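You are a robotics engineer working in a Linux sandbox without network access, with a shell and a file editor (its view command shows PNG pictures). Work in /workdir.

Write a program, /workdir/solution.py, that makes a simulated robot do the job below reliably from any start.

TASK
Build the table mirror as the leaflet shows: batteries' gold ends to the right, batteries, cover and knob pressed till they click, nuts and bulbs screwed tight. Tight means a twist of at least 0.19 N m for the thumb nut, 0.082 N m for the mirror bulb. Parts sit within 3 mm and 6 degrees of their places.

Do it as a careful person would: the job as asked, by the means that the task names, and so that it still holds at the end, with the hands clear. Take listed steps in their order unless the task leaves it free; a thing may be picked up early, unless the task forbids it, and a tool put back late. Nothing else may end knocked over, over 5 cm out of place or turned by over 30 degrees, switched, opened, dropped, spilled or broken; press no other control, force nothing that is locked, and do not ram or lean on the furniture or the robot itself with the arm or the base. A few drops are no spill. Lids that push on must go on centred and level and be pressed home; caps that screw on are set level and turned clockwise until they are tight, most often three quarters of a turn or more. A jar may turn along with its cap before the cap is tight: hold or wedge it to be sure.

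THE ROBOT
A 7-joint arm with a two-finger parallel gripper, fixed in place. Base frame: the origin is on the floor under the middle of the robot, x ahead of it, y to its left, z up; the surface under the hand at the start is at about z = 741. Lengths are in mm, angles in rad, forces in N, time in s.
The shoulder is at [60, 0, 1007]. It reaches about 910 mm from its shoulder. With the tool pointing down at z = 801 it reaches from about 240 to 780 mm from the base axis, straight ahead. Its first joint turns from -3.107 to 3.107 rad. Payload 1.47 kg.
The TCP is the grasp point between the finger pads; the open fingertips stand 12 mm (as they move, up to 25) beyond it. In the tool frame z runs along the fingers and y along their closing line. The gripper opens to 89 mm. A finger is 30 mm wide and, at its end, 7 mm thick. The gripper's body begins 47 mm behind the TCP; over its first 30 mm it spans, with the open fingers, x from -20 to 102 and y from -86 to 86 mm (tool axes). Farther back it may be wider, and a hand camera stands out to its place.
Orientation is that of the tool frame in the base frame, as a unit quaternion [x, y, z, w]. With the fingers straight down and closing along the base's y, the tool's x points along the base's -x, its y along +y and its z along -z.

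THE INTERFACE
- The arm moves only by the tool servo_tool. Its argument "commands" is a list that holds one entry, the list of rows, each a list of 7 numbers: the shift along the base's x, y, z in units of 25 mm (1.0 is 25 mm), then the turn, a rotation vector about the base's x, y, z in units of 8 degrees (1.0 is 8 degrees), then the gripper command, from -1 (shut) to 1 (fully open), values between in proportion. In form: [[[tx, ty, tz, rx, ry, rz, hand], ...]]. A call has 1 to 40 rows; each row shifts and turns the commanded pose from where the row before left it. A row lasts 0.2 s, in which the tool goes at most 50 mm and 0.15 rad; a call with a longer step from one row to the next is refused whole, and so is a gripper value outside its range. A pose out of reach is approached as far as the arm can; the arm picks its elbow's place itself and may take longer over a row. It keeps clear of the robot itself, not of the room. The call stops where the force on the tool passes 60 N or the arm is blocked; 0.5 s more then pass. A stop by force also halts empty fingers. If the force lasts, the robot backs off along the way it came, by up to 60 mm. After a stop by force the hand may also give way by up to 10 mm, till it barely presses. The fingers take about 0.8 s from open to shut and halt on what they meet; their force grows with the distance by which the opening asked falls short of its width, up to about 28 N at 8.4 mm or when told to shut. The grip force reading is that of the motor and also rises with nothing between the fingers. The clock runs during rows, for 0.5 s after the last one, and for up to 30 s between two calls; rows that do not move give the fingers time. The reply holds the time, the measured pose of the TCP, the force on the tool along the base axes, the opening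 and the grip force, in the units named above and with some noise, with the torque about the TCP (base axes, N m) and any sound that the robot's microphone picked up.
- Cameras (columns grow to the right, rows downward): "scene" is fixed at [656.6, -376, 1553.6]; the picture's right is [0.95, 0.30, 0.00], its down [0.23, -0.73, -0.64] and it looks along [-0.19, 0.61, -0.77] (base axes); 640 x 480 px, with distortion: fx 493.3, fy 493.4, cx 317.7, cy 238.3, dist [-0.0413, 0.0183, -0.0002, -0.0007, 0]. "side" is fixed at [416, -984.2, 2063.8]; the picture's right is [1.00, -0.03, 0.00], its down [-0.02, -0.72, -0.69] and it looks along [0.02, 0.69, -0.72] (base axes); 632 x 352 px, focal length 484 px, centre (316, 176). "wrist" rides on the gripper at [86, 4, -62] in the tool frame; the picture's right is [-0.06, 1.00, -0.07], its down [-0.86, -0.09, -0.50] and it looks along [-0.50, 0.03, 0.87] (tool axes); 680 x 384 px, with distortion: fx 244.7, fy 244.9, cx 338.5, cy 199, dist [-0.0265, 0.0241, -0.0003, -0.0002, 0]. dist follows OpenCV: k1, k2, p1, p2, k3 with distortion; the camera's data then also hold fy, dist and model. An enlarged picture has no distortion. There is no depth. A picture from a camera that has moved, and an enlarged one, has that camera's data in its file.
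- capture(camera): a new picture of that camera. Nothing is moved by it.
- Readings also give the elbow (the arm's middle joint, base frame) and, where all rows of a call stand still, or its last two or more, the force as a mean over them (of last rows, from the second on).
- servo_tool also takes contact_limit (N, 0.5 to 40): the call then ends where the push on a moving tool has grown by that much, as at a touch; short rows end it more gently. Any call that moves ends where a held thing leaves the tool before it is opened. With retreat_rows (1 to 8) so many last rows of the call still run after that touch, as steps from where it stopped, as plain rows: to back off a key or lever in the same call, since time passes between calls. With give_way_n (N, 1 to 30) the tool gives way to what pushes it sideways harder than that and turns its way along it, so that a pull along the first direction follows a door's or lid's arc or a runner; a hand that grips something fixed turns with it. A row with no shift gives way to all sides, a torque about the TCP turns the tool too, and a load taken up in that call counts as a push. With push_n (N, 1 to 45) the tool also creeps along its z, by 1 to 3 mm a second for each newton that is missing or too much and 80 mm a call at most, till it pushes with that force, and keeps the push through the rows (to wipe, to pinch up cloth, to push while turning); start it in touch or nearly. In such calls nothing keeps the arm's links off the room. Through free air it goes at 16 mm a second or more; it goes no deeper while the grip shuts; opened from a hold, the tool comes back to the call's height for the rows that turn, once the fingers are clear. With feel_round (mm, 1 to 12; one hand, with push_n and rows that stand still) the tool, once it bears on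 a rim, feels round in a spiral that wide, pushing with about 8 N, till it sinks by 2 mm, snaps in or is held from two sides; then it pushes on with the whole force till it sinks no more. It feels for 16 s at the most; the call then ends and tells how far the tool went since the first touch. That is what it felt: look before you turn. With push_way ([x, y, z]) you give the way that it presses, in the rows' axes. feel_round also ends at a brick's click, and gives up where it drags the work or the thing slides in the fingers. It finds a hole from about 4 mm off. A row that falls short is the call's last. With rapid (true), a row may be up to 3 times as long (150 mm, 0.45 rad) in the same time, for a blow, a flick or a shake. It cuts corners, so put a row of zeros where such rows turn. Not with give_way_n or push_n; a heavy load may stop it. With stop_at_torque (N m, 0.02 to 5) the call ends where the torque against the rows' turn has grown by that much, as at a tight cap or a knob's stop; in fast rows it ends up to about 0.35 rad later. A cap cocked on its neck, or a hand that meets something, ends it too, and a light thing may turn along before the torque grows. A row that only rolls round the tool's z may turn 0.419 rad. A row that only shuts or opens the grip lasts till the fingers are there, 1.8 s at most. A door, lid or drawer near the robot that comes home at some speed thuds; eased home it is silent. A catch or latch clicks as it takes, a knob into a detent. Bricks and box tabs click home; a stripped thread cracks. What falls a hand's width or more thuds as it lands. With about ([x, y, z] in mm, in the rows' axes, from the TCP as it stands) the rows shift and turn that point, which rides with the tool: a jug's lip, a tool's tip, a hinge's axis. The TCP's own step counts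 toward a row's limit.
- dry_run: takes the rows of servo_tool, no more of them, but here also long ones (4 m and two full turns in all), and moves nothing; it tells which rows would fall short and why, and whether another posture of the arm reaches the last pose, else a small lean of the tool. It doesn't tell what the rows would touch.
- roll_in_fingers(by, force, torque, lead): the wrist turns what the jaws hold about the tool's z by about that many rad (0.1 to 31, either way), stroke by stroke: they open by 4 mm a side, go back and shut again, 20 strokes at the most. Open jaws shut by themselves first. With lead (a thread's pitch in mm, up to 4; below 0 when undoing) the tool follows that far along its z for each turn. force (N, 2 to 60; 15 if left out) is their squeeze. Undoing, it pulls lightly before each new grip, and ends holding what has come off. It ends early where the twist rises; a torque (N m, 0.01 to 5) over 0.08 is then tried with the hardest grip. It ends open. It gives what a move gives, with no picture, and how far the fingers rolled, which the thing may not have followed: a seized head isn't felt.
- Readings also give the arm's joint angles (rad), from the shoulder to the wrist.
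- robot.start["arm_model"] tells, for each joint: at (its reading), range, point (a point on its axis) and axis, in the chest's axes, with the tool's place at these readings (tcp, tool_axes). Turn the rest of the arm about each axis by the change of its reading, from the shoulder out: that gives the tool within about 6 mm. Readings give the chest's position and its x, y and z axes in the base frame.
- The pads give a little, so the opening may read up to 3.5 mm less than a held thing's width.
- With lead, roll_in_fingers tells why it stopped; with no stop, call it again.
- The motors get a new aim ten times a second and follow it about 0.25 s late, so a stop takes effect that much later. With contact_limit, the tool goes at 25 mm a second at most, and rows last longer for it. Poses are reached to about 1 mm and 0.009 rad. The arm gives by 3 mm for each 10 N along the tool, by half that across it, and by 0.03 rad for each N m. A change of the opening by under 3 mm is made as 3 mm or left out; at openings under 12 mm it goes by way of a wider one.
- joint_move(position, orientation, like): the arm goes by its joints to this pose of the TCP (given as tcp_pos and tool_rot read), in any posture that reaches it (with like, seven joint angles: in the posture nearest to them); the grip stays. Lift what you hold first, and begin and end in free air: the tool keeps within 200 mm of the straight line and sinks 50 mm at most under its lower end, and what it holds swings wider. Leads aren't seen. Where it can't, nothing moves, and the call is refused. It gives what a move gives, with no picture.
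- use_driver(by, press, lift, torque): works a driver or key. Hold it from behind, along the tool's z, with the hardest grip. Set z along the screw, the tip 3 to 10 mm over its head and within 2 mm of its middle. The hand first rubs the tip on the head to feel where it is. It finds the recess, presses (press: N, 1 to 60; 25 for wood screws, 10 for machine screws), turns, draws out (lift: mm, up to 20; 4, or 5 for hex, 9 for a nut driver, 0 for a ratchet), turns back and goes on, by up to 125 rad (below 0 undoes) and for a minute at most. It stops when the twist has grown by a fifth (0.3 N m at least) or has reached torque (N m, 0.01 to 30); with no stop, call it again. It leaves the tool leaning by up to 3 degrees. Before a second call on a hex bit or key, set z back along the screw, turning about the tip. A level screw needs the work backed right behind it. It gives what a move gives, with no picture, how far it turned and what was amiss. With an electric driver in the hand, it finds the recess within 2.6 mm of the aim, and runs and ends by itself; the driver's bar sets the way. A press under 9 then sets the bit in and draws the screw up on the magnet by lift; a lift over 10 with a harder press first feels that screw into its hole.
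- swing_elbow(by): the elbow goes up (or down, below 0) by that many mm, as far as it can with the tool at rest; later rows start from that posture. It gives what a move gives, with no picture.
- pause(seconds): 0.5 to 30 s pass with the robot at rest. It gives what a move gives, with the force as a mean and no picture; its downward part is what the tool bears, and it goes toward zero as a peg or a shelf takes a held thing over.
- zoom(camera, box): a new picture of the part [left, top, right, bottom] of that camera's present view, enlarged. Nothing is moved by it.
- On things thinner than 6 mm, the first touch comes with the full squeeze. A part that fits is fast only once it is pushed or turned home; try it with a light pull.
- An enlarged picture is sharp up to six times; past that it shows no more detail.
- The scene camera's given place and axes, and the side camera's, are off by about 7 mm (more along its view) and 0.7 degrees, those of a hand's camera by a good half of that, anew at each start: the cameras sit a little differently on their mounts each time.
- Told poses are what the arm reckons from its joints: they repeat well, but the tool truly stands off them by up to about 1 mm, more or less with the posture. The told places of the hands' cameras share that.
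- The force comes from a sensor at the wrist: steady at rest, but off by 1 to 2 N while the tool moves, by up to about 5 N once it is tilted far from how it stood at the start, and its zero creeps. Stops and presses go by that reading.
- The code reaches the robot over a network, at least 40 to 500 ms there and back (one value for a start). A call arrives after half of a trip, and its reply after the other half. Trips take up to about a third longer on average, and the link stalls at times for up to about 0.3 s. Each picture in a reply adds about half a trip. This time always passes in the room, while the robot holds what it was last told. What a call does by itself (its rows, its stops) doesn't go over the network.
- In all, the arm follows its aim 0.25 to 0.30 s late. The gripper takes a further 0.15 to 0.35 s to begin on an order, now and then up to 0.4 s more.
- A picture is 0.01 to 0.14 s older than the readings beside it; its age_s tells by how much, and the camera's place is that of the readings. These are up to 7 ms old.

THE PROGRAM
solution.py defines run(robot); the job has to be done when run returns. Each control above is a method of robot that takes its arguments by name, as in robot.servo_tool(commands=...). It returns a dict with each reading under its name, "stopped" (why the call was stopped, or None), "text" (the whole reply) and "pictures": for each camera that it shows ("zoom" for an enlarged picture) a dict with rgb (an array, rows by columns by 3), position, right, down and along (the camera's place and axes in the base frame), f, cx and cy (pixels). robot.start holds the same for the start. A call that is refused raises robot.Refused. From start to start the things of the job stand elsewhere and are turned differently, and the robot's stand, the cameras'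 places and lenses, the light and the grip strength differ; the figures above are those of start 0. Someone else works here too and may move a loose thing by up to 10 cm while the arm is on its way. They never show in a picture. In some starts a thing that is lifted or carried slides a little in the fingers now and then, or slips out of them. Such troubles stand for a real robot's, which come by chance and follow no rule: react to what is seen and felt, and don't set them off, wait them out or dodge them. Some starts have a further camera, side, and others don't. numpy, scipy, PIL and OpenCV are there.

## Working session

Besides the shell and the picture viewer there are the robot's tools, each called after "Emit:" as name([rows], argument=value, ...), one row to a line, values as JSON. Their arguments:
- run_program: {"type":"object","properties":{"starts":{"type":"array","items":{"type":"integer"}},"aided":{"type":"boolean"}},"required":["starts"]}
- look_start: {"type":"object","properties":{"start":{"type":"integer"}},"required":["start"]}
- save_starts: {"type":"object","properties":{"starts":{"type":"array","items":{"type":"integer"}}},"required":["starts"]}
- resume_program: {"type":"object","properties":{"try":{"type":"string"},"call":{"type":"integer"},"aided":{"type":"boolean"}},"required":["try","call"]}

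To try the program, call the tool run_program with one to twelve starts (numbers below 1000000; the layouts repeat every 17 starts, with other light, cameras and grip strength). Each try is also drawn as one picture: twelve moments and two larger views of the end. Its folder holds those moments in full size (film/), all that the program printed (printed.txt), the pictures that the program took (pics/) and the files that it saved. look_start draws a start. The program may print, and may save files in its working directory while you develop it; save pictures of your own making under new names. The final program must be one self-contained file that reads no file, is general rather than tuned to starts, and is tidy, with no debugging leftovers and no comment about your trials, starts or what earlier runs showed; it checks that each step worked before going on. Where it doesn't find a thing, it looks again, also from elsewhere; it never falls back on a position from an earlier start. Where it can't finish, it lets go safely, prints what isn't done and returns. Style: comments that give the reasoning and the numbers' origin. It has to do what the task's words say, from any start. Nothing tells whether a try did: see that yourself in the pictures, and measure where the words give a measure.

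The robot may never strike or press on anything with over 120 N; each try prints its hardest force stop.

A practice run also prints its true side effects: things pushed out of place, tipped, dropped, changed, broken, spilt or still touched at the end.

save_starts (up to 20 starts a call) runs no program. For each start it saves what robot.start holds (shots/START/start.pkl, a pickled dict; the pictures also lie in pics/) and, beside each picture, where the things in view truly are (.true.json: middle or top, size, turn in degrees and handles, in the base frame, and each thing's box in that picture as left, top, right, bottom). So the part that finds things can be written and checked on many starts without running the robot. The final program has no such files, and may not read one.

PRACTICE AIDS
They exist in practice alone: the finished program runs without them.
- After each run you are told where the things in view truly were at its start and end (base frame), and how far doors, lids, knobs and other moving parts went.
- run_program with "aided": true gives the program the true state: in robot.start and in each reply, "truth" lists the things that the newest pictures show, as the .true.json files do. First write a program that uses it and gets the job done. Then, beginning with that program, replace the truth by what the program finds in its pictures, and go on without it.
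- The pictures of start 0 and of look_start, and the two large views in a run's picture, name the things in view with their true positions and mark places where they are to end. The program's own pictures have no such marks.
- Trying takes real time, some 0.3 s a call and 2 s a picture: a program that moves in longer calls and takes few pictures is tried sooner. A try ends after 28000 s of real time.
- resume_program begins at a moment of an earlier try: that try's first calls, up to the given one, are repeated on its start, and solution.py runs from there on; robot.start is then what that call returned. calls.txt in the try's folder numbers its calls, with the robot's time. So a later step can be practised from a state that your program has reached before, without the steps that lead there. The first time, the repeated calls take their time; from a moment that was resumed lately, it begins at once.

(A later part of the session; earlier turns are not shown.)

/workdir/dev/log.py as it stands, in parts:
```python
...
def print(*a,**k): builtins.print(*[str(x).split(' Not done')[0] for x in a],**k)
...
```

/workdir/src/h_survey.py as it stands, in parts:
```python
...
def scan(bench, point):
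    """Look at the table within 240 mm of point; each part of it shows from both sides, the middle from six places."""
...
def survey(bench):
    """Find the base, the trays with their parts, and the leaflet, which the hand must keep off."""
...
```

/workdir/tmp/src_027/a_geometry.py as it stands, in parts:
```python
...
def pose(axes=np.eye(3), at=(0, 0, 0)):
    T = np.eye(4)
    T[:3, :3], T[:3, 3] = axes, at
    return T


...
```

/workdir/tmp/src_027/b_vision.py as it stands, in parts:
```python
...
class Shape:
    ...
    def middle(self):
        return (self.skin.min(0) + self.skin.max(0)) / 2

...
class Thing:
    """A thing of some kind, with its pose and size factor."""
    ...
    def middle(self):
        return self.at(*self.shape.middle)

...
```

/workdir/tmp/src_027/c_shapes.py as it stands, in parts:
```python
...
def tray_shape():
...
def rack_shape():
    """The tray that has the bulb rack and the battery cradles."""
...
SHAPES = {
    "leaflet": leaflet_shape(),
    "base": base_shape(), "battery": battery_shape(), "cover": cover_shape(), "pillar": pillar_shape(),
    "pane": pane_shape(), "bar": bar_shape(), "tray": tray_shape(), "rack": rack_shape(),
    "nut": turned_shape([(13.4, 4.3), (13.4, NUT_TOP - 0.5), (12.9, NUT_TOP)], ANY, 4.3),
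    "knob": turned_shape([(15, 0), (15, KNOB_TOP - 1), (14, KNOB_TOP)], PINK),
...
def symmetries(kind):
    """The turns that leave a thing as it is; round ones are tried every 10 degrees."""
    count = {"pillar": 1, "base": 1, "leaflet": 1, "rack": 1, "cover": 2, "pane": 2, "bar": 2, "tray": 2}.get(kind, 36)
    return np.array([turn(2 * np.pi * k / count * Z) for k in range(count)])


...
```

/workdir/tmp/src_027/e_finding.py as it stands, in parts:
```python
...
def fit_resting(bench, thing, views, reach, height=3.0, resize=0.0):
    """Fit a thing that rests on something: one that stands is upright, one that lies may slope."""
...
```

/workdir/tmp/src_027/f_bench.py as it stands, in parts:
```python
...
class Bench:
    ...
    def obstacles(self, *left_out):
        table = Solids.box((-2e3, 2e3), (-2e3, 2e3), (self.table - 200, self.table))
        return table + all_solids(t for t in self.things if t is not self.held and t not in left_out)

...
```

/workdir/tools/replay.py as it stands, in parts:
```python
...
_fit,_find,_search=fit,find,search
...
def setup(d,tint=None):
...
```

```bash
cd /workdir && cat /tmp/bash_jobs.1000/f603fff25fc5/stdout | sed -E 's/0[0-9]+_start//; s/ rack err \[[^]]*\]//'
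```

```text
(280, 235, 205) 328 missing {'bulb': 1} worst 118.0 bulb shares [0.72, 0.63, 0.38, 0.37] tray [0.15, 0.8, 0.0] lowest knob 0.63
(225, 275, 225) 328 missing {} worst 2.5 cup shares [0.7, 0.61, 0.6, 0.29] tray [0.49, 0.8] lowest battery 0.68
(215, 240, 290) 328 missing {'pane': 1, 'pillar': 2, 'bar': 1, 'cup': 1, 'bulb': 2, 'cover': 1, 'knob': 1, 'battery': 2, 'nut': 2} worst 999.0 rack shares [] tray [0.74, 0.0] lowest bulb 0.97
(275, 270, 255) 328 missing {'knob': 1} worst 999.0 knob shares [0.72, 0.64, 0.39, 0.38] tray [0.2, 0.81, 0.0] lowest battery 0.62
(140, 135, 130) 328 missing {'battery': 1} worst 53.8 battery shares [0.82, 0.72, 0.61, 0.41] tray [0.49, 0.84, 0.0] lowest bulb 0.71
(280, 235, 205) 326 missing {'cover': 1} worst 999.0 cover shares [0.82, 0.74, 0.65, 0.52] tray [0.82, 0.76, 0.81] lowest battery 0.63
(225, 275, 225) 326 missing {} worst 1.6 cup shares [0.9, 0.75, 0.64, 0.59] tray [0.83, 0.85] lowest battery 0.64
(215, 240, 290) 326 missing {} worst 1.7 cup shares [0.56, 0.52, 0.43, 0.4] tray [0.54, 0.44] lowest battery 0.67
(275, 270, 255) 326 missing {'cover': 1} worst 999.0 cover shares [0.83, 0.75, 0.66, 0.53] tray [0.82, 0.76] lowest battery 0.62
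(140, 135, 130) 326 missing {} worst 1.6 cup shares [0.95, 0.72, 0.6, 0.6] tray [0.82, 0.93] lowest battery 0.63
(280, 235, 205) 323 missing {'knob': 1, 'nut': 2} worst 999.0 nut shares [0.84, 0.66, 0.58, 0.56] tray [0.81, 0.72] lowest pillar 0.63
(225, 275, 225) 323 missing {} worst 1.7 knob shares [0.84, 0.66, 0.58, 0.54] tray [0.82, 0.7] lowest knob 0.64
(215, 240, 290) 323 missing {'nut': 1} worst 53.5 nut shares [0.67, 0.62, 0.6, 0.38] tray [0.79, 0.5] lowest knob 0.61
(275, 270, 255) 323 missing {'pillar': 1, 'cover': 1, 'knob': 1} worst 999.0 knob shares [0.67, 0.57, 0.56, 0.37] tray [0.77, 0.4] lowest pillar 0.62
(140, 135, 130) 323 missing {'nut': 1} worst 53.6 nut shares [0.92, 0.67, 0.59, 0.58] tray [0.83, 0.94] lowest knob 0.63
(280, 235, 205) 331 missing {'cover': 1} worst 999.0 cover shares [0.69, 0.61, 0.47, 0.31] tray [0.81, 0.33, 0.0] lowest knob 0.71
(225, 275, 225) 331 missing {} worst 3.3 tray shares [0.91, 0.69, 0.61, 0.57] tray [0.81, 0.41] lowest battery 0.73
(215, 240, 290) 331 missing {} worst 3.3 tray shares [0.91, 0.69, 0.61, 0.34] tray [0.81, 0.37] lowest battery 0.73
(275, 270, 255) 331 missing {'cover': 1} worst 999.0 cover shares [0.7, 0.61, 0.48, 0.33] tray [0.81, 0.39, 0.0] lowest battery 0.72
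(140, 135, 130) 331 missing {} worst 3.3 tray shares [0.91, 0.66, 0.59, 0.54] tray [0.81, 0.39] lowest battery 0.68
(280, 235, 205) 319 missing {'bulb': 2} worst 223.1 bulb shares [0.8, 0.73, 0.62, 0.46] tray [0.43, 0.81, 0.0] lowest cover 0.64
(225, 275, 225) 319 missing {} worst 1.6 battery shares [0.96, 0.73, 0.61, 0.59] tray [0.9, 0.81] lowest pillar 0.75
(215, 240, 290) 319 missing {} worst 1.6 battery shares [0.99, 0.74, 0.63, 0.62] tray [0.95, 0.81] lowest pillar 0.75
(275, 270, 255) 319 missing {} worst 1.6 battery shares [0.87, 0.74, 0.63, 0.58] tray [0.45, 0.81] lowest cover 0.69
(140, 135, 130) 319 missing {} worst 1.7 battery shares [0.98, 0.73, 0.61, 0.58] tray [0.95, 0.81] lowest pillar 0.74
(280, 235, 205) 314 missing {'cover': 1} worst 999.0 cover shares [0.71, 0.64, 0.58, 0.37] tray [0.75, 0.46, 0.0] lowest bulb 0.65
(225, 275, 225) 314 missing {} worst 3.3 cup shares [0.74, 0.71, 0.64, 0.54] tray [0.78, 0.74] lowest bulb 0.74
(215, 240, 290) 314 missing {} worst 1.4 bulb shares [0.86, 0.73, 0.65, 0.58] tray [0.8, 0.77] lowest knob 0.80
(275, 270, 255) 314 missing {'cover': 1} worst 999.0 cover shares [0.71, 0.64, 0.58, 0.34] tray [0.76, 0.42, 0.0] lowest knob 0.74
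(140, 135, 130) 314 missing {} worst 1.3 bulb shares [0.88, 0.69, 0.59, 0.56] tray [0.79, 0.88] lowest knob 0.79
```

Emit:
save_starts(starts=[400,401,402,403,404,405,406,407,408,409,410,411,412,413,414,415,416,417,418,419])

```text
shots/400: start.pkl, pics/000_scene.true.json, pics/000_wrist.true.json, pics/000_side.true.json
shots/401: start.pkl, pics/000_scene.true.json, pics/000_wrist.true.json, pics/000_side.true.json
shots/402: start.pkl, pics/000_scene.true.json, pics/000_wrist.true.json, pics/000_side.true.json
shots/403: start.pkl, pics/000_scene.true.json, pics/000_wrist.true.json, pics/000_side.true.json
shots/404: start.pkl, pics/000_scene.true.json, pics/000_wrist.true.json, pics/000_side.true.json
shots/405: start.pkl, pics/000_scene.true.json, pics/000_wrist.true.json, pics/000_side.true.json
shots/406: start.pkl, pics/000_scene.true.json, pics/000_wrist.true.json, pics/000_side.true.json
shots/407: start.pkl, pics/000_scene.true.json, pics/000_wrist.true.json, pics/000_side.true.json
shots/408: start.pkl, pics/000_scene.true.json, pics/000_wrist.true.json, pics/000_side.true.json
shots/409: start.pkl, pics/000_scene.true.json, pics/000_wrist.true.json, pics/000_side.true.json
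shots/410: start.pkl, pics/000_scene.true.json, pics/000_wrist.true.json, pics/000_side.true.json
shots/411: start.pkl, pics/000_scene.true.json, pics/000_wrist.true.json, pics/000_side.true.json
shots/412: start.pkl, pics/000_scene.true.json, pics/000_wrist.true.json, pics/000_side.true.json
shots/413: start.pkl, pics/000_scene.true.json, pics/000_wrist.true.json, pics/000_side.true.json
shots/414: start.pkl, pics/000_scene.true.json, pics/000_wrist.true.json, pics/000_side.true.json
shots/415: start.pkl, pics/000_scene.true.json, pics/000_wrist.true.json, pics/000_side.true.json
shots/416: start.pkl, pics/000_scene.true.json, pics/000_wrist.true.json, pics/000_side.true.json
shots/417: start.pkl, pics/000_scene.true.json, pics/000_wrist.true.json, pics/000_side.true.json
shots/418: start.pkl, pics/000_scene.true.json, pics/000_wrist.true.json, pics/000_side.true.json
shots/419: start.pkl, pics/000_scene.true.json, pics/000_wrist.true.json, pics/000_side.true.json
```

Emit:
save_starts(starts=[420,421,422,423,424,425,426,427,428,429,430,431,432,433,434,435,436,437,438,439])

```text
shots/420: start.pkl, pics/000_scene.true.json, pics/000_wrist.true.json, pics/000_side.true.json
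shots/421: start.pkl, pics/000_scene.true.json, pics/000_wrist.true.json, pics/000_side.true.json
shots/422: start.pkl, pics/000_scene.true.json, pics/000_wrist.true.json, pics/000_side.true.json
shots/423: start.pkl, pics/000_scene.true.json, pics/000_wrist.true.json, pics/000_side.true.json
shots/424: start.pkl, pics/000_scene.true.json, pics/000_wrist.true.json, pics/000_side.true.json
shots/425: start.pkl, pics/000_scene.true.json, pics/000_wrist.true.json, pics/000_side.true.json
shots/426: start.pkl, pics/000_scene.true.json, pics/000_wrist.true.json, pics/000_side.true.json
shots/427: start.pkl, pics/000_scene.true.json, pics/000_wrist.true.json, pics/000_side.true.json
shots/428: start.pkl, pics/000_scene.true.json, pics/000_wrist.true.json, pics/000_side.true.json
shots/429: start.pkl, pics/000_scene.true.json, pics/000_wrist.true.json, pics/000_side.true.json
shots/430: start.pkl, pics/000_scene.true.json, pics/000_wrist.true.json, pics/000_side.true.json
shots/431: start.pkl, pics/000_scene.true.json, pics/000_wrist.true.json, pics/000_side.true.json
shots/432: start.pkl, pics/000_scene.true.json, pics/000_wrist.true.json, pics/000_side.true.json
shots/433: start.pkl, pics/000_scene.true.json, pics/000_wrist.true.json, pics/000_side.true.json
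shots/434: start.pkl, pics/000_scene.true.json, pics/000_wrist.true.json, pics/000_side.true.json
shots/435: start.pkl, pics/000_scene.true.json, pics/000_wrist.true.json, pics/000_side.true.json
shots/436: start.pkl, pics/000_scene.true.json, pics/000_wrist.true.json, pics/000_side.true.json
shots/437: start.pkl, pics/000_scene.true.json, pics/000_wrist.true.json, pics/000_side.true.json
shots/438: start.pkl, pics/000_scene.true.json, pics/000_wrist.true.json, pics/000_side.true.json
shots/439: start.pkl, pics/000_scene.true.json, pics/000_wrist.true.json, pics/000_side.true.json
```

Emit:
save_starts(starts=[440,441,442,443,444,445,446,447,448,449,450,451,452,453,454,455,456,457,458,459])

```text
shots/440: start.pkl, pics/000_scene.true.json, pics/000_wrist.true.json, pics/000_side.true.json
shots/441: start.pkl, pics/000_scene.true.json, pics/000_wrist.true.json, pics/000_side.true.json
shots/442: start.pkl, pics/000_scene.true.json, pics/000_wrist.true.json, pics/000_side.true.json
shots/443: start.pkl, pics/000_scene.true.json, pics/000_wrist.true.json, pics/000_side.true.json
shots/444: start.pkl, pics/000_scene.true.json, pics/000_wrist.true.json, pics/000_side.true.json
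shots/445: start.pkl, pics/000_scene.true.json, pics/000_wrist.true.json, pics/000_side.true.json
shots/446: start.pkl, pics/000_scene.true.json, pics/000_wrist.true.json, pics/000_side.true.json
shots/447: start.pkl, pics/000_scene.true.json, pics/000_wrist.true.json, pics/000_side.true.json
shots/448: start.pkl, pics/000_scene.true.json, pics/000_wrist.true.json, pics/000_side.true.json
shots/449: start.pkl, pics/000_scene.true.json, pics/000_wrist.true.json, pics/000_side.true.json
shots/450: start.pkl, pics/000_scene.true.json, pics/000_wrist.true.json, pics/000_side.true.json
shots/451: start.pkl, pics/000_scene.true.json, pics/000_wrist.true.json, pics/000_side.true.json
shots/452: start.pkl, pics/000_scene.true.json, pics/000_wrist.true.json, pics/000_side.true.json
shots/453: start.pkl, pics/000_scene.true.json, pics/000_wrist.true.json, pics/000_side.true.json
shots/454: start.pkl, pics/000_scene.true.json, pics/000_wrist.true.json, pics/000_side.true.json
shots/455: start.pkl, pics/000_scene.true.json, pics/000_wrist.true.json, pics/000_side.true.json
shots/456: start.pkl, pics/000_scene.true.json, pics/000_wrist.true.json, pics/000_side.true.json
shots/457: start.pkl, pics/000_scene.true.json, pics/000_wrist.true.json, pics/000_side.true.json
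shots/458: start.pkl, pics/000_scene.true.json, pics/000_wrist.true.json, pics/000_side.true.json
shots/459: start.pkl, pics/000_scene.true.json, pics/000_wrist.true.json, pics/000_side.true.json
```

```bash
cd /workdir && cat > tools/light.py <<'E'
"""white level, cast, grain and sharpness of each saved start's wrist picture"""
import glob,cv2,numpy as np,json
R={}
for d in glob.glob('/workdir/shots/*'):
    st=int(d.split('/')[-1]); im=cv2.imread(d+'/pics/000_wrist.png')[:,:,::-1].astype('f4')
    s=cv2.GaussianBlur(im,(0,0),1.5); m=s.min(2); w=np.median(s[m>=np.percentile(m,97)],0)
    g=im.mean(2); hp=g-cv2.GaussianBlur(g,(0,0),1.2)
    e=lambda k:np.percentile(np.hypot(*np.gradient(cv2.GaussianBlur(g,(0,0),k))),99.5)
    R[st]=(*w,*-np.diff(np.log(w+6)),np.median(abs(hp[g>80])),e(0.5)/e(2))
S=np.array(list(R)); A=np.array(list(R.values())); print(len(S),'starts')
for k,n in enumerate('r g b a b grain sharp'.split()):
    o=np.argsort(A[:,k]); f=lambda i:'%d:%.3g'%(S[i],A[i,k])
    print(n.ljust(6),'low',*map(f,o[:4]),'| med %.3g'%np.median(A[:,k]),'| high',*map(f,o[-5:]),'| 329: %.3g'%R[329][k])
E
python3 tools/light.py
```

```text
129 starts
r      low 208:185 18:187 415:193 210:196 | med 226 | high 418:254 215:255 11:255 451:255 408:255 | 329: 233
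g      low 208:180 211:186 18:188 210:188 | med 222 | high 206:254 426:255 408:255 451:255 215:255 | 329: 254
b      low 208:175 211:178 412:179 4:183 | med 219 | high 330:254 426:255 215:255 408:255 329:255 | 329: 255
a      low 329:-0.0839 321:-0.0777 436:-0.077 200:-0.0616 | med 0.0185 | high 6:0.108 33:0.116 409:0.12 327:0.13 50:0.136 | 329: -0.0839
b      low 200:-0.0772 431:-0.0746 19:-0.0594 332:-0.0545 | med 0.0139 | high 412:0.133 219:0.136 319:0.139 439:0.14 326:0.143 | 329: -0.00185
grain  low 202:0.566 417:0.643 320:0.647 424:0.652 | med 1.08 | high 33:1.83 325:1.83 333:1.86 7:1.89 314:1.95 | 329: 0.782
sharp  low 409:1.69 205:1.7 327:1.72 426:1.72 | med 2.12 | high 439:2.6 65:2.61 3:2.66 216:2.68 458:2.72 | 329: 1.8
```

```bash
cd /workdir && cat > tmp/rackx.py <<'E'
exec(open('/workdir/tools/replay.py').read().split("if __name__")[0])
own=rack_shape(); own.lines=own.lines[len(tray_shape().lines):]
def survey_tray(B,tray):
    L=scan(B,tray.middle); vs=L.views
    if min(np.hypot(*(tray.middle-t['centre'])[:2]) for t in truth if t['name']=='battery')>170: return []
    T0=tray.T.copy(); fit_resting(B,tray,vs,9,height=0); out=[]
    def run(T,shape,steps):
        r=Thing('rack',T,tray.scale); r.shape=shape
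        for reach in steps: sh=_fit(r,vs,reach,(reach/2,reach/2,0),(0,0,reach/400),B.obstacles(tray))
        return sh,r
    flat=lambda T:pose(T[:3,:3],np.r_[T[:2,3],B.table])
    for name,T,shape,steps in (('old',tray.T,SHAPES['rack'],[4]),('full9',flat(T0),SHAPES['rack'],[9]),('own9',flat(T0),own,[9])):
        res=sorted((run(U,shape,steps) for U in T@symmetries('tray')),key=lambda p:-p[0])
        out.append('%s %.2f/%.2f %s'%(name,res[0][0],res[1][0],res[0][1].middle[:2].round(1)))
    print(d[-3:],tint,'dz %.1f'%(T0[2,3]-B.table),' | '.join(out),flush=True); raise Done
for d in sys.argv[1:]:
    for tint in ((1,1,1),(1.3,1.15,1.05),(1,1.15,1.35),(.7,.68,.66)):
        B,truth=setup('runs/'+d,tint)
        try: survey(B)
        except (Done,Setback): pass
E
export OMP_NUM_THREADS=1 OPENBLAS_NUM_THREADS=1
(timeout 500 python3 tmp/rackx.py 027_start328 027_start326 025_start323 > tmp/ti_a.txt 2>&1 & timeout 500 python3 tmp/rackx.py 027_start331 027_start329 025_start314 > tmp/ti_b.txt 2>&1; wait); cat tmp/ti_?.txt
```

```text
328 (1, 1, 1) dz -1.7 old 0.82/0.51 [559.6 234.1] | full9 0.86/0.56 [559.4 233.6] | own9 0.86/0.56 [559.4 233.6]
328 (1.3, 1.15, 1.05) dz -2.2 old 0.38/0.37 [558.5 236.3] | full9 0.71/0.30 [559.9 234.7] | own9 0.71/0.30 [559.9 234.7]
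328 (1, 1.15, 1.35) dz -1.7 old 0.77/0.43 [559.9 234.8] | full9 0.84/0.50 [559.4 233.6] | own9 0.84/0.50 [559.4 233.6]
328 (0.7, 0.68, 0.66) dz -2.2 old 0.80/0.38 [559.6 234.1] | full9 0.84/0.51 [559.4 233.6] | own9 0.84/0.51 [559.4 233.6]
326 (1, 1, 1) dz -0.3 old 0.84/0.58 [ 323.5 -386.8] | full9 0.84/0.58 [ 323.5 -386.8] | own9 0.84/0.58 [ 323.5 -386.8]
326 (1.3, 1.15, 1.05) dz -0.5 old 0.77/0.53 [ 324.3 -386.5] | full9 0.77/0.52 [ 324.3 -386.5] | own9 0.77/0.52 [ 324.3 -386.5]
326 (1, 1.15, 1.35) dz -0.4 old 0.84/0.58 [ 323.5 -386.8] | full9 0.84/0.58 [ 323.5 -386.8] | own9 0.84/0.58 [ 323.5 -386.8]
326 (0.7, 0.68, 0.66) dz -0.4 old 0.83/0.56 [ 323.5 -386.8] | full9 0.83/0.56 [ 323.5 -386.8] | own9 0.83/0.56 [ 323.5 -386.8]
323 (1, 1, 1) dz 0.8 old 0.86/0.56 [610.2   2.6] | full9 0.86/0.57 [610.3   2.6] | own9 0.86/0.57 [610.3   2.6]
323 (1.3, 1.15, 1.05) dz -1.1 old 0.84/0.53 [610.4   2.5] | full9 0.85/0.56 [610.4   2.5] | own9 0.85/0.56 [610.4   2.5]
323 (1, 1.15, 1.35) dz 0.8 old 0.86/0.57 [610.2   2.6] | full9 0.87/0.57 [610.3   2.6] | own9 0.87/0.57 [610.3   2.6]
323 (0.7, 0.68, 0.66) dz -0.4 old 0.85/0.55 [610.3   2.6] | full9 0.85/0.55 [610.3   2.6] | own9 0.85/0.55 [610.3   2.6]
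331 (1, 1, 1) dz -0.2 old 0.91/0.54 [645.  194.5] | full9 0.91/0.28 [645.  194.5] | own9 0.91/0.28 [645.  194.5]
331 (1.3, 1.15, 1.05) dz 0.1 old 0.80/0.41 [644.7 194.7] | full9 0.83/0.45 [645.8 195.2] | own9 0.83/0.45 [645.8 195.2]
331 (1, 1.15, 1.35) dz -0.5 old 0.90/0.31 [645.2 194.2] | full9 0.89/0.41 [645.2 194.1] | own9 0.89/0.41 [645.2 194.1]
331 (0.7, 0.68, 0.66) dz -0.4 old 0.90/0.51 [645.2 194.2] | full9 0.90/0.40 [645.  194.5] | own9 0.90/0.40 [645.  194.5]
329 (1, 1, 1) dz 0.5 old 0.91/0.56 [649.9  77.4] | full9 0.91/0.56 [649.9  77.4] | own9 0.91/0.56 [649.9  77.4]
329 (1.3, 1.15, 1.05) dz 0.5 old 0.88/0.54 [649.9  77.4] | full9 0.88/0.53 [649.9  77.4] | own9 0.88/0.53 [649.9  77.4]
329 (0.7, 0.68, 0.66) dz -1.4 old 0.53/0.32 [650.1  80.4] | full9 0.79/0.34 [650.4  78.1] | own9 0.79/0.34 [650.4  78.1]
314 (1, 1, 1) dz 0.4 old 0.87/0.53 [644.6 192.6] | full9 0.87/0.53 [644.6 192.6] | own9 0.87/0.53 [644.6 192.6]
314 (1.3, 1.15, 1.05) dz -0.9 old 0.71/0.50 [645.9 193.7] | full9 0.78/0.50 [645.7 193.3] | own9 0.78/0.50 [645.7 193.3]
314 (1, 1.15, 1.35) dz -1.4 old 0.86/0.53 [644.7 192.7] | full9 0.85/0.53 [645.2 193. ] | own9 0.85/0.53 [645.2 193. ]
314 (0.7, 0.68, 0.66) dz 0.3 old 0.86/0.50 [644.6 192.6] | full9 0.86/0.51 [644.6 192.6] | own9 0.86/0.51 [644.6 192.6]
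```

```bash
cd /workdir && ls && wc -l src/* && cat src/h_survey.py
```

```text
dev
pics
runs
shots
solution.py
src
start0
tmp
tools
    11 src/0_doc.py
   167 src/a_geometry.py
   345 src/b_vision.py
   185 src/c_shapes.py
   187 src/d_arm.py
   135 src/e_finding.py
   133 src/f_bench.py
   123 src/g_grasps.py
   190 src/h_survey.py
   239 src/i_handling.py
   336 src/j_job.py
  2051 total
# ---------------------------------------------------------------------------
# Surveying: finding everything at first, and again whatever has moved.
# ---------------------------------------------------------------------------

def overview(bench, azimuth, radius=620):
    """A whole picture from high over the table, and the point in its middle."""
    centre = bench.chain.shoulder * [1, 1, 0] + radius * level(azimuth) + bench.table * Z
    bench.look_down_on(centre, 490, 0, 0.45)
    return bench.arm.look(), centre


def balance_white(lens, colours):
    """Take these colours, as seen with the present balance, to be white. Overexposed ones have lost their cast."""
    raw = colours / lens.balance
    peak = raw.max(1)
    white = np.median(raw[peak <= max(np.percentile(peak, 20), 240)], 0) + 1
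    lens.balance = np.float32(white.mean() / white)


def find_base(bench):
    """Look for the base ahead of the hand, then farther and farther to both sides."""
    arm = bench.arm
    azimuth = heading(bench.outward(arm.tool[:3, 3]))
    arm.glide(pose(arm.aim[:3, :3], bench.chain.shoulder + 430 * level(azimuth) + 130 * Z), step=40)
    for aside in (0, 0.5, -0.5, 1, -1, 1.6, -1.6):
        view, centre = overview(bench, azimuth + aside)
        # The palest pixels are those of the base and the leaflet.
        palest = view.rgb.min(2) >= np.percentile(view.rgb.min(2), 96)
        balance_white(bench.lens, view.rgb[palest] * bench.lens.balance)
        if found := find(bench, "base", 1, Layers([view], centre, 520, 8), resize=0.04):
            return found[0]
    raise Setback("the base is nowhere to be seen")


def calibrate(bench, base):
    """Measure the camera's seat and colour cast and the base's pose and size, all on the base.

    Views from four sides and two distances leave only the height open: the
    camera may sit higher and the base too. A touch settles that.
    """
    arm, lens, views = bench.arm, bench.lens, []
    azimuth = heading(bench.outward(base.at(0, 0, 0)))
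    for roll, distance in ((-2.4, 460), (-2.4, 330), (-0.8, 330), (0.8, 460), (0.8, 330), (2.4, 330)):
        bench.travel(bench.within_reach(bench.viewpoint(base.at(0, 10, DECK), distance, azimuth - roll)))
        views += [arm.look([base.at(x, y, DECK) for x in (-130, 130) for y in (-70, 70)], 20),
                  arm.look(base.at(20, WELL_Y, DECK), 55)]
        if len(views) == 2:
            fit(base, views[:1], 20, (15, 15, 0), (0, 0, 0.1), resize=0.04)
        views += [arm.look(base.at(x, ROD_Y, ROD_TOP - 10), 30) for x in (-ROD_X, ROD_X)]
    spots = np.array([[base.at(x, y, DECK) for x in (-50, 60) for y in (-50, -15, 20, 55)]])
    balance_white(lens, np.concatenate([view.colours(uv := view.project(spots))[view.holds(uv)] for view in views]))
    fit(base, views[::4], 12, 10, (0, 0, 0.1), resize=0.04, reseat=True)
    if fit(base, views, 3, (3, 3, 0), (0, 0, 0.1), resize=0.02, reseat=True) < SEEN:
        raise Setback("the views of the base do not agree")
    spot = base.at(0, 35, DECK)
    error = touch(bench, spot, np.radians(range(0, 360, 15)), 16) - spot[2]
    base.T, lens.seat = raised(base.T, error), shift(-error * Z) @ lens.seat
    bench.base, bench.table = base, base.T[2, 3]


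def touch(bench, spot, sides, doubt):
    """Set the shut fingertips on a spot whose height is known to doubt mm; return the height that they feel."""
    arm, tip = bench.arm, fingertip(0)
    poses = np.array([frame(-Z, level(side), spot + doubt * Z) @ turn(lean) @ shift(-tip * Z)
                      for side in sides for lean in (0 * X, 0.25 * X, -0.25 * X)])
    stance = best_stance(bench, poses, 0, bench.obstacles(), 0, gaps=(0,))
    if stance is NO_STANCE:
        raise Setback("the fingers cannot get at the place to touch")
    arm.jaws(0)
    bench.travel(raised(poses[stance.which], 20))
    arm.glide(poses[stance.which], step=5)
    if not arm.feel_down(arm.aim[2, 3] - 2 * doubt, 3, step=1):
        raise Setback("the fingers met nothing")
    return put(arm.tool, tip * Z)[2]


def scan(bench, point):
    """Look at the table within 240 mm of point; each part of it shows from both sides, the middle from six places."""
    centre, views = np.r_[point[:2], bench.table + 30], []
    out = bench.outward(centre)
    for aside, far in ((-1, -1), (1, -1), (1, 0), (1, 1), (-1, 1), (-1, 0)):
        bench.look_down_on(centre + 70 * far * out, 390, 0.35 * aside, 0.3 + 0.25 * far)
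        views += [bench.arm.look(centre + (70 * far + 85 * half) * out, 115) for half in (-1, 1)]
    return Layers(views, centre, 240, 2)


def search(bench, kinds):
    """Search for missing parts: where one was last seen, then on the trays and all round, the nearest places first."""
    azimuth = heading(bench.outward(bench.base.middle))
    places = [thing.middle for thing in bench.of_kind("rack", "tray")]
    places += [bench.chain.shoulder + radius * level(azimuth + aside)
               for radius in (400, 640) for aside in (-1.2, -0.8, -0.4, 0, 0.4, 0.8, 1.2)]
    for place in sorted([bench.last_seen] + places, key=lambda place: np.hypot(*(place - bench.last_seen)[:2])):
        if not set(kinds) & set(bench.missing()):
            return
        layers = scan(bench, place)
        for kind, count in bench.missing().items():
            for thing in find(bench, kind, count, layers, least=0.45):      # a close look settles the doubtful ones
                with contextlib.suppress(Setback):
                    inspect(bench, thing)


def survey_tray(bench, tray):
    """Find the parts on a tray. If it has some, return how well it fits as the one with the rack, either way round."""
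    if not bench.missing():
        return []
    layers = scan(bench, tray.middle)
    fit_resting(bench, tray, layers.views, 9, height=0)
    for kind, count in KIT.items():
        find(bench, kind, count, layers)
        for look_alike in sorted(bench.of_kind(kind), key=lambda part: -part.share)[count:]:
            bench.things.remove(look_alike)
    on_it = [part.kind for part in bench.of_kind(*KIT) if tray.solids().distance(part.skin()).min() < 15]
    hint = 0.1 * (on_it.count("battery") + on_it.count("bulb"))     # the rack and its cradles are for these
    racks = [Thing("rack", T, tray.scale) for T in tray.T @ symmetries("tray") if on_it]
    return [(hint + fit(rack, layers.views, 4, (2, 2, 0), (0, 0, 0.01), bench.obstacles(tray)), rack, tray) for rack in racks]


def survey(bench):
    """Find the base, the trays with their parts, and the leaflet, which the hand must keep off."""
    bench.things, bench.base = [], None
    calibrate(bench, find_base(bench))
    centre = bench.last_seen = bench.base.middle + 80 * bench.outward(bench.base.middle)
    for radius in (620, 520):
        if len(bench.of_kind("tray")) < 2 or not bench.of_kind("leaflet"):
            views = [overview(bench, heading(bench.outward(centre)) + aside, radius)[0] for aside in (0.8, 0.3, -0.3, -0.8)]
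            layers = Layers(views, centre, 680, 8)
            for kind, count in (("tray", 3), ("leaflet", 1)):       # from afar, other wood may pass for a tray
                find(bench, kind, count - len(bench.of_kind(kind)), layers)
    racks = []
    for tray in sorted(bench.of_kind("tray"), key=lambda tray: gap(tray.T, bench.base.T)):
        if ways := survey_tray(bench, tray):
            racks += ways
        else:
            bench.things.remove(tray)
    if racks:       # on which tray it is, and at which of its sides
        _, rack, tray = max(racks, key=lambda entry: entry[0])
        bench.things[bench.things.index(tray)] = rack
        bench.last_seen = rack.at(0, 120, 0)        # a bulb that has fallen off the rack may have rolled away
    search(bench, KIT)
    track_base(bench, bench.base.middle)


def inspect(bench, thing):
    """Measure a loose part and its neighbours from close by; return the views of it."""
    arm, middle, radius = bench.arm, thing.middle, thing.shape.radius * thing.scale
    close, wide, fits = [], [], []
    for T in bench.stereo(thing):
        bench.travel(T)
        close.append(arm.look(middle, radius + 12))
        wide.append(arm.look(middle, 90))
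    for thing.T in (thing.T, shift(middle) @ turn(np.pi * Z) @ shift(-middle) @ thing.T):    # either way round
        fits.append((fit_resting(bench, thing, close, 6), thing.T))
    share, thing.T = max(fits, key=lambda pair: pair[0])
    # From so close a part shows 0.75 of its edges or more. The pane shows 0.9, but 0.65 even if shifted along itself.
    if share < (0.75 if thing.kind == "pane" else 0.65):
        bench.forget(thing)
        raise Setback(f"the {thing.kind} is no longer where it was")
    for other in bench.loose(middle)[1:4] + bench.of_kind("rack"):
        before = other.T
        if fit_resting(bench, other, wide, 3, height=3 * (other.kind in KIT)) < SEEN:
            other.T = before
    return close


def track_base(bench, focus):
    """Measure the base again, most closely round focus, for it slides easily. Tell whether it was still there."""
    arm, base, before, parts = bench.arm, bench.base, bench.base.T, bench.on_base()

    def refit(T, views, reach):
        trial = base.moved(T)
        screens = bench.obstacles(base, *parts) + all_solids(parts).placed(T @ inverse(before))
        if bench.held:
            screens += bench.held.moved(arm.tool @ bench.in_hand).solids()
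        return fit(trial, views, reach, (reach, reach, 0), (0, 0, reach / 150), screens), trial.T

    outline = [base.at(x, y, DECK) for x in (-130, 130) for y in (-70, 70)]
    share, T = refit(before, [arm.look(outline, 15), arm.look(focus, 40)], 6)
    still_there = share > SEEN
    for aside in (0, 0.3, -0.3):
        if share <= SEEN:
            views = [overview(bench, heading(bench.outward(base.middle)) + aside)[0]]
            tried = itertools.islice(guesses(bench, "base", Layers(views, base.middle, 360, 8)), 8)
            share, T = max((refit(guess.T, views, 20) for guess in [base, *tried] if gap(guess.T, before) < 130),
                           key=lambda pair: pair[0])        # nobody moves it by more than 10 cm
    if share <= SEEN:
        raise Setback("the base is not to be seen")
    for thing in [base] + parts:
        thing.T = T @ inverse(before) @ thing.T
    return still_there
```

```bash
cd /workdir && cat tools/build.py && cat tools/ed.py && cat tools/replay.py && ls runs | tail -20
```

```text
"""build.py [dev files...]: concatenates src/[a-y]_*.py (+ dev hooks) into solution.py"""
import glob,sys
parts=[open(f).read().strip('\n') for f in sorted(glob.glob('/workdir/src/[0a-y]_*.py'))]
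parts+=[open('/workdir/dev/'+f+'.py').read() for f in sys.argv[1:]]
s='\n\n\n'.join(parts)+'\n'
s=s.replace('"""\n\n\nimport','"""\n\nimport')
compile(s,'solution.py','exec'); open('/workdir/solution.py','w').write(s); print(len(s.splitlines()),'lines')
def sub(f,a,b,n=1):
    p='/workdir/'+(f if '/' in f else 'src/'+f)+'.py'; s=open(p).read()
    assert s.count(a)>=1 and (n==0 or s.count(a)==n),(f,s.count(a),a[:60])
    open(p,'w').write(s.replace(a,b))
def fn(f,name,new,indent=''):
    """replace a whole def"""
    import re
    p='/workdir/'+(f if '/' in f else 'src/'+f)+'.py'; s=open(p).read()
    m=re.search(r'^'+indent+r'def '+name+r'\(.*?(?=\n+(?:'+(indent+r'\S|' if indent else '')+r'\S)|\n*\Z)',s,re.S|re.M); assert m,name
    s=s[:m.start()]+new.strip('\n')+s[m.end():]
    open(p,'w').write(re.sub(r'\n{4,}','\n\n\n',s))
"""replay.py [-v] [-old] rundir...: the survey again, on a run's own pictures, against the true places"""
import sys
_s=open('/workdir/tools/dev.py').read()
exec(_s.replace('/workdir/src/','/workdir/tmp/src_027/') if '-old' in sys.argv else _s)
import json,re
VERB='-v' in sys.argv
class Done(Exception): pass
_fit,_find,_search=fit,find,search
LOG=[]
def fit(t,vs,*a,**k):
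    sh=_fit(t,vs,*a,**k); LOG.append((t.kind,sh,t.T.copy(),t.scale,vs))
    if VERB and (t.kind in('base','tray','rack') or len(vs)==2): print('  fit',len(LOG)-1,t.kind,vs[0].id,len(vs),'%.2f'%sh,t.middle.round(1))
    return sh
def find(B,kind,*a,**k):
    r=_find(B,kind,*a,**k)
    if VERB and (r or k): print(' find',kind,[(t.middle.round().tolist(),round(t.share,2)) for t in r])
    return r
def setup(d,tint=None):
    st=int(re.search(r'start(\d+)',d)[1]); start=pickle.load(open(f'/workdir/shots/{st}/start.pkl','rb'))
    truth={}
    for f in glob.glob(f'/workdir/shots/{st}/pics/*.true.json'):
        for t in json.load(open(f))['things']: truth[t['name'],tuple(t['centre'])]=t
    truth=list(truth.values())
    class R:
        def capture(s,camera): return start
    r=R(); r.start=start; B=Bench(r); arm=B.arm
    pics=iter(sorted(glob.glob(d+'/pics/*_zoom.png'),key=lambda f:int(re.search(r'(\d+)_zoom',f)[1])))
    def look(*a):
        f=next(pics); p=json.load(open(f[:-3]+'json')); p['rgb']=cv2.imread(f)[:,:,::-1]
        if tint is not None: p['rgb']=np.clip(p['rgb']*np.float32(tint),0,255)
        v=View(p,B.lens,arm.opening); v.id=f.split('/')[-1][:-9]; return v
    arm.look=look; arm.glide=B.travel=lambda *a,**k:None
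    def touch_(B,spot,*a):
        arm.opening=0; b=[t for t in truth if t['name'].endswith('base')][0]; s=b['size'][0]/260
        return (b['foot_top_z'][0]+b['centre'][2]-95.7*s+b['foot_top_z'][1]-191.4*s)/3+DECK*s-0.3
    globals()['touch']=touch_
    return B,truth
def report(d,B,truth):
    err=[]
    for t in truth:
        k=t['name'].split()[-1]; k='rack' if t['name'].startswith('bulb and') else k
        if k in KIT or k in('rack','tray'): err.append((min([np.hypot(*(o.middle-t['centre'])[:2]) for o in B.of_kind(k)]+[999]),k))
    sh=[round(x[1],2) for x in LOG if x[0]=='rack']; low=min(B.of_kind(*KIT),key=lambda t:t.share)
    print(d[-12:],'missing',B.missing(),'worst %.1f %s'%max(err),'rack err',[round(e,1) for e,k in err if k=='rack'],'shares',sorted(sh)[::-1][:4],'tray',[round(x[1],2) for x in LOG if x[0]=='tray' and len(x[4])==12],'lowest %s %.2f'%(low.kind,low.share),flush=True)
if __name__=='__main__' and sys.argv[0].endswith('replay.py'):
    if not VERB:
        def search(B,k): raise Done
    for d in [a for a in sys.argv[1:] if a[0]!='-']:
        B,truth=setup(d); LOG.clear()
        try: survey(B)
        except Done: pass
        except Setback as e: print('SETBACK',e)
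        report(d,B,truth)
027_start332
027_start333
027_start334
027_start335
028_start320
029_start329
mock_start0
mock_start1
mock_start10
mock_start14
mock_start15
mock_start16
mock_start2
mock_start3
mock_start4
mock_start5
mock_start6
mock_start7
mock_start8
mock_start9
```

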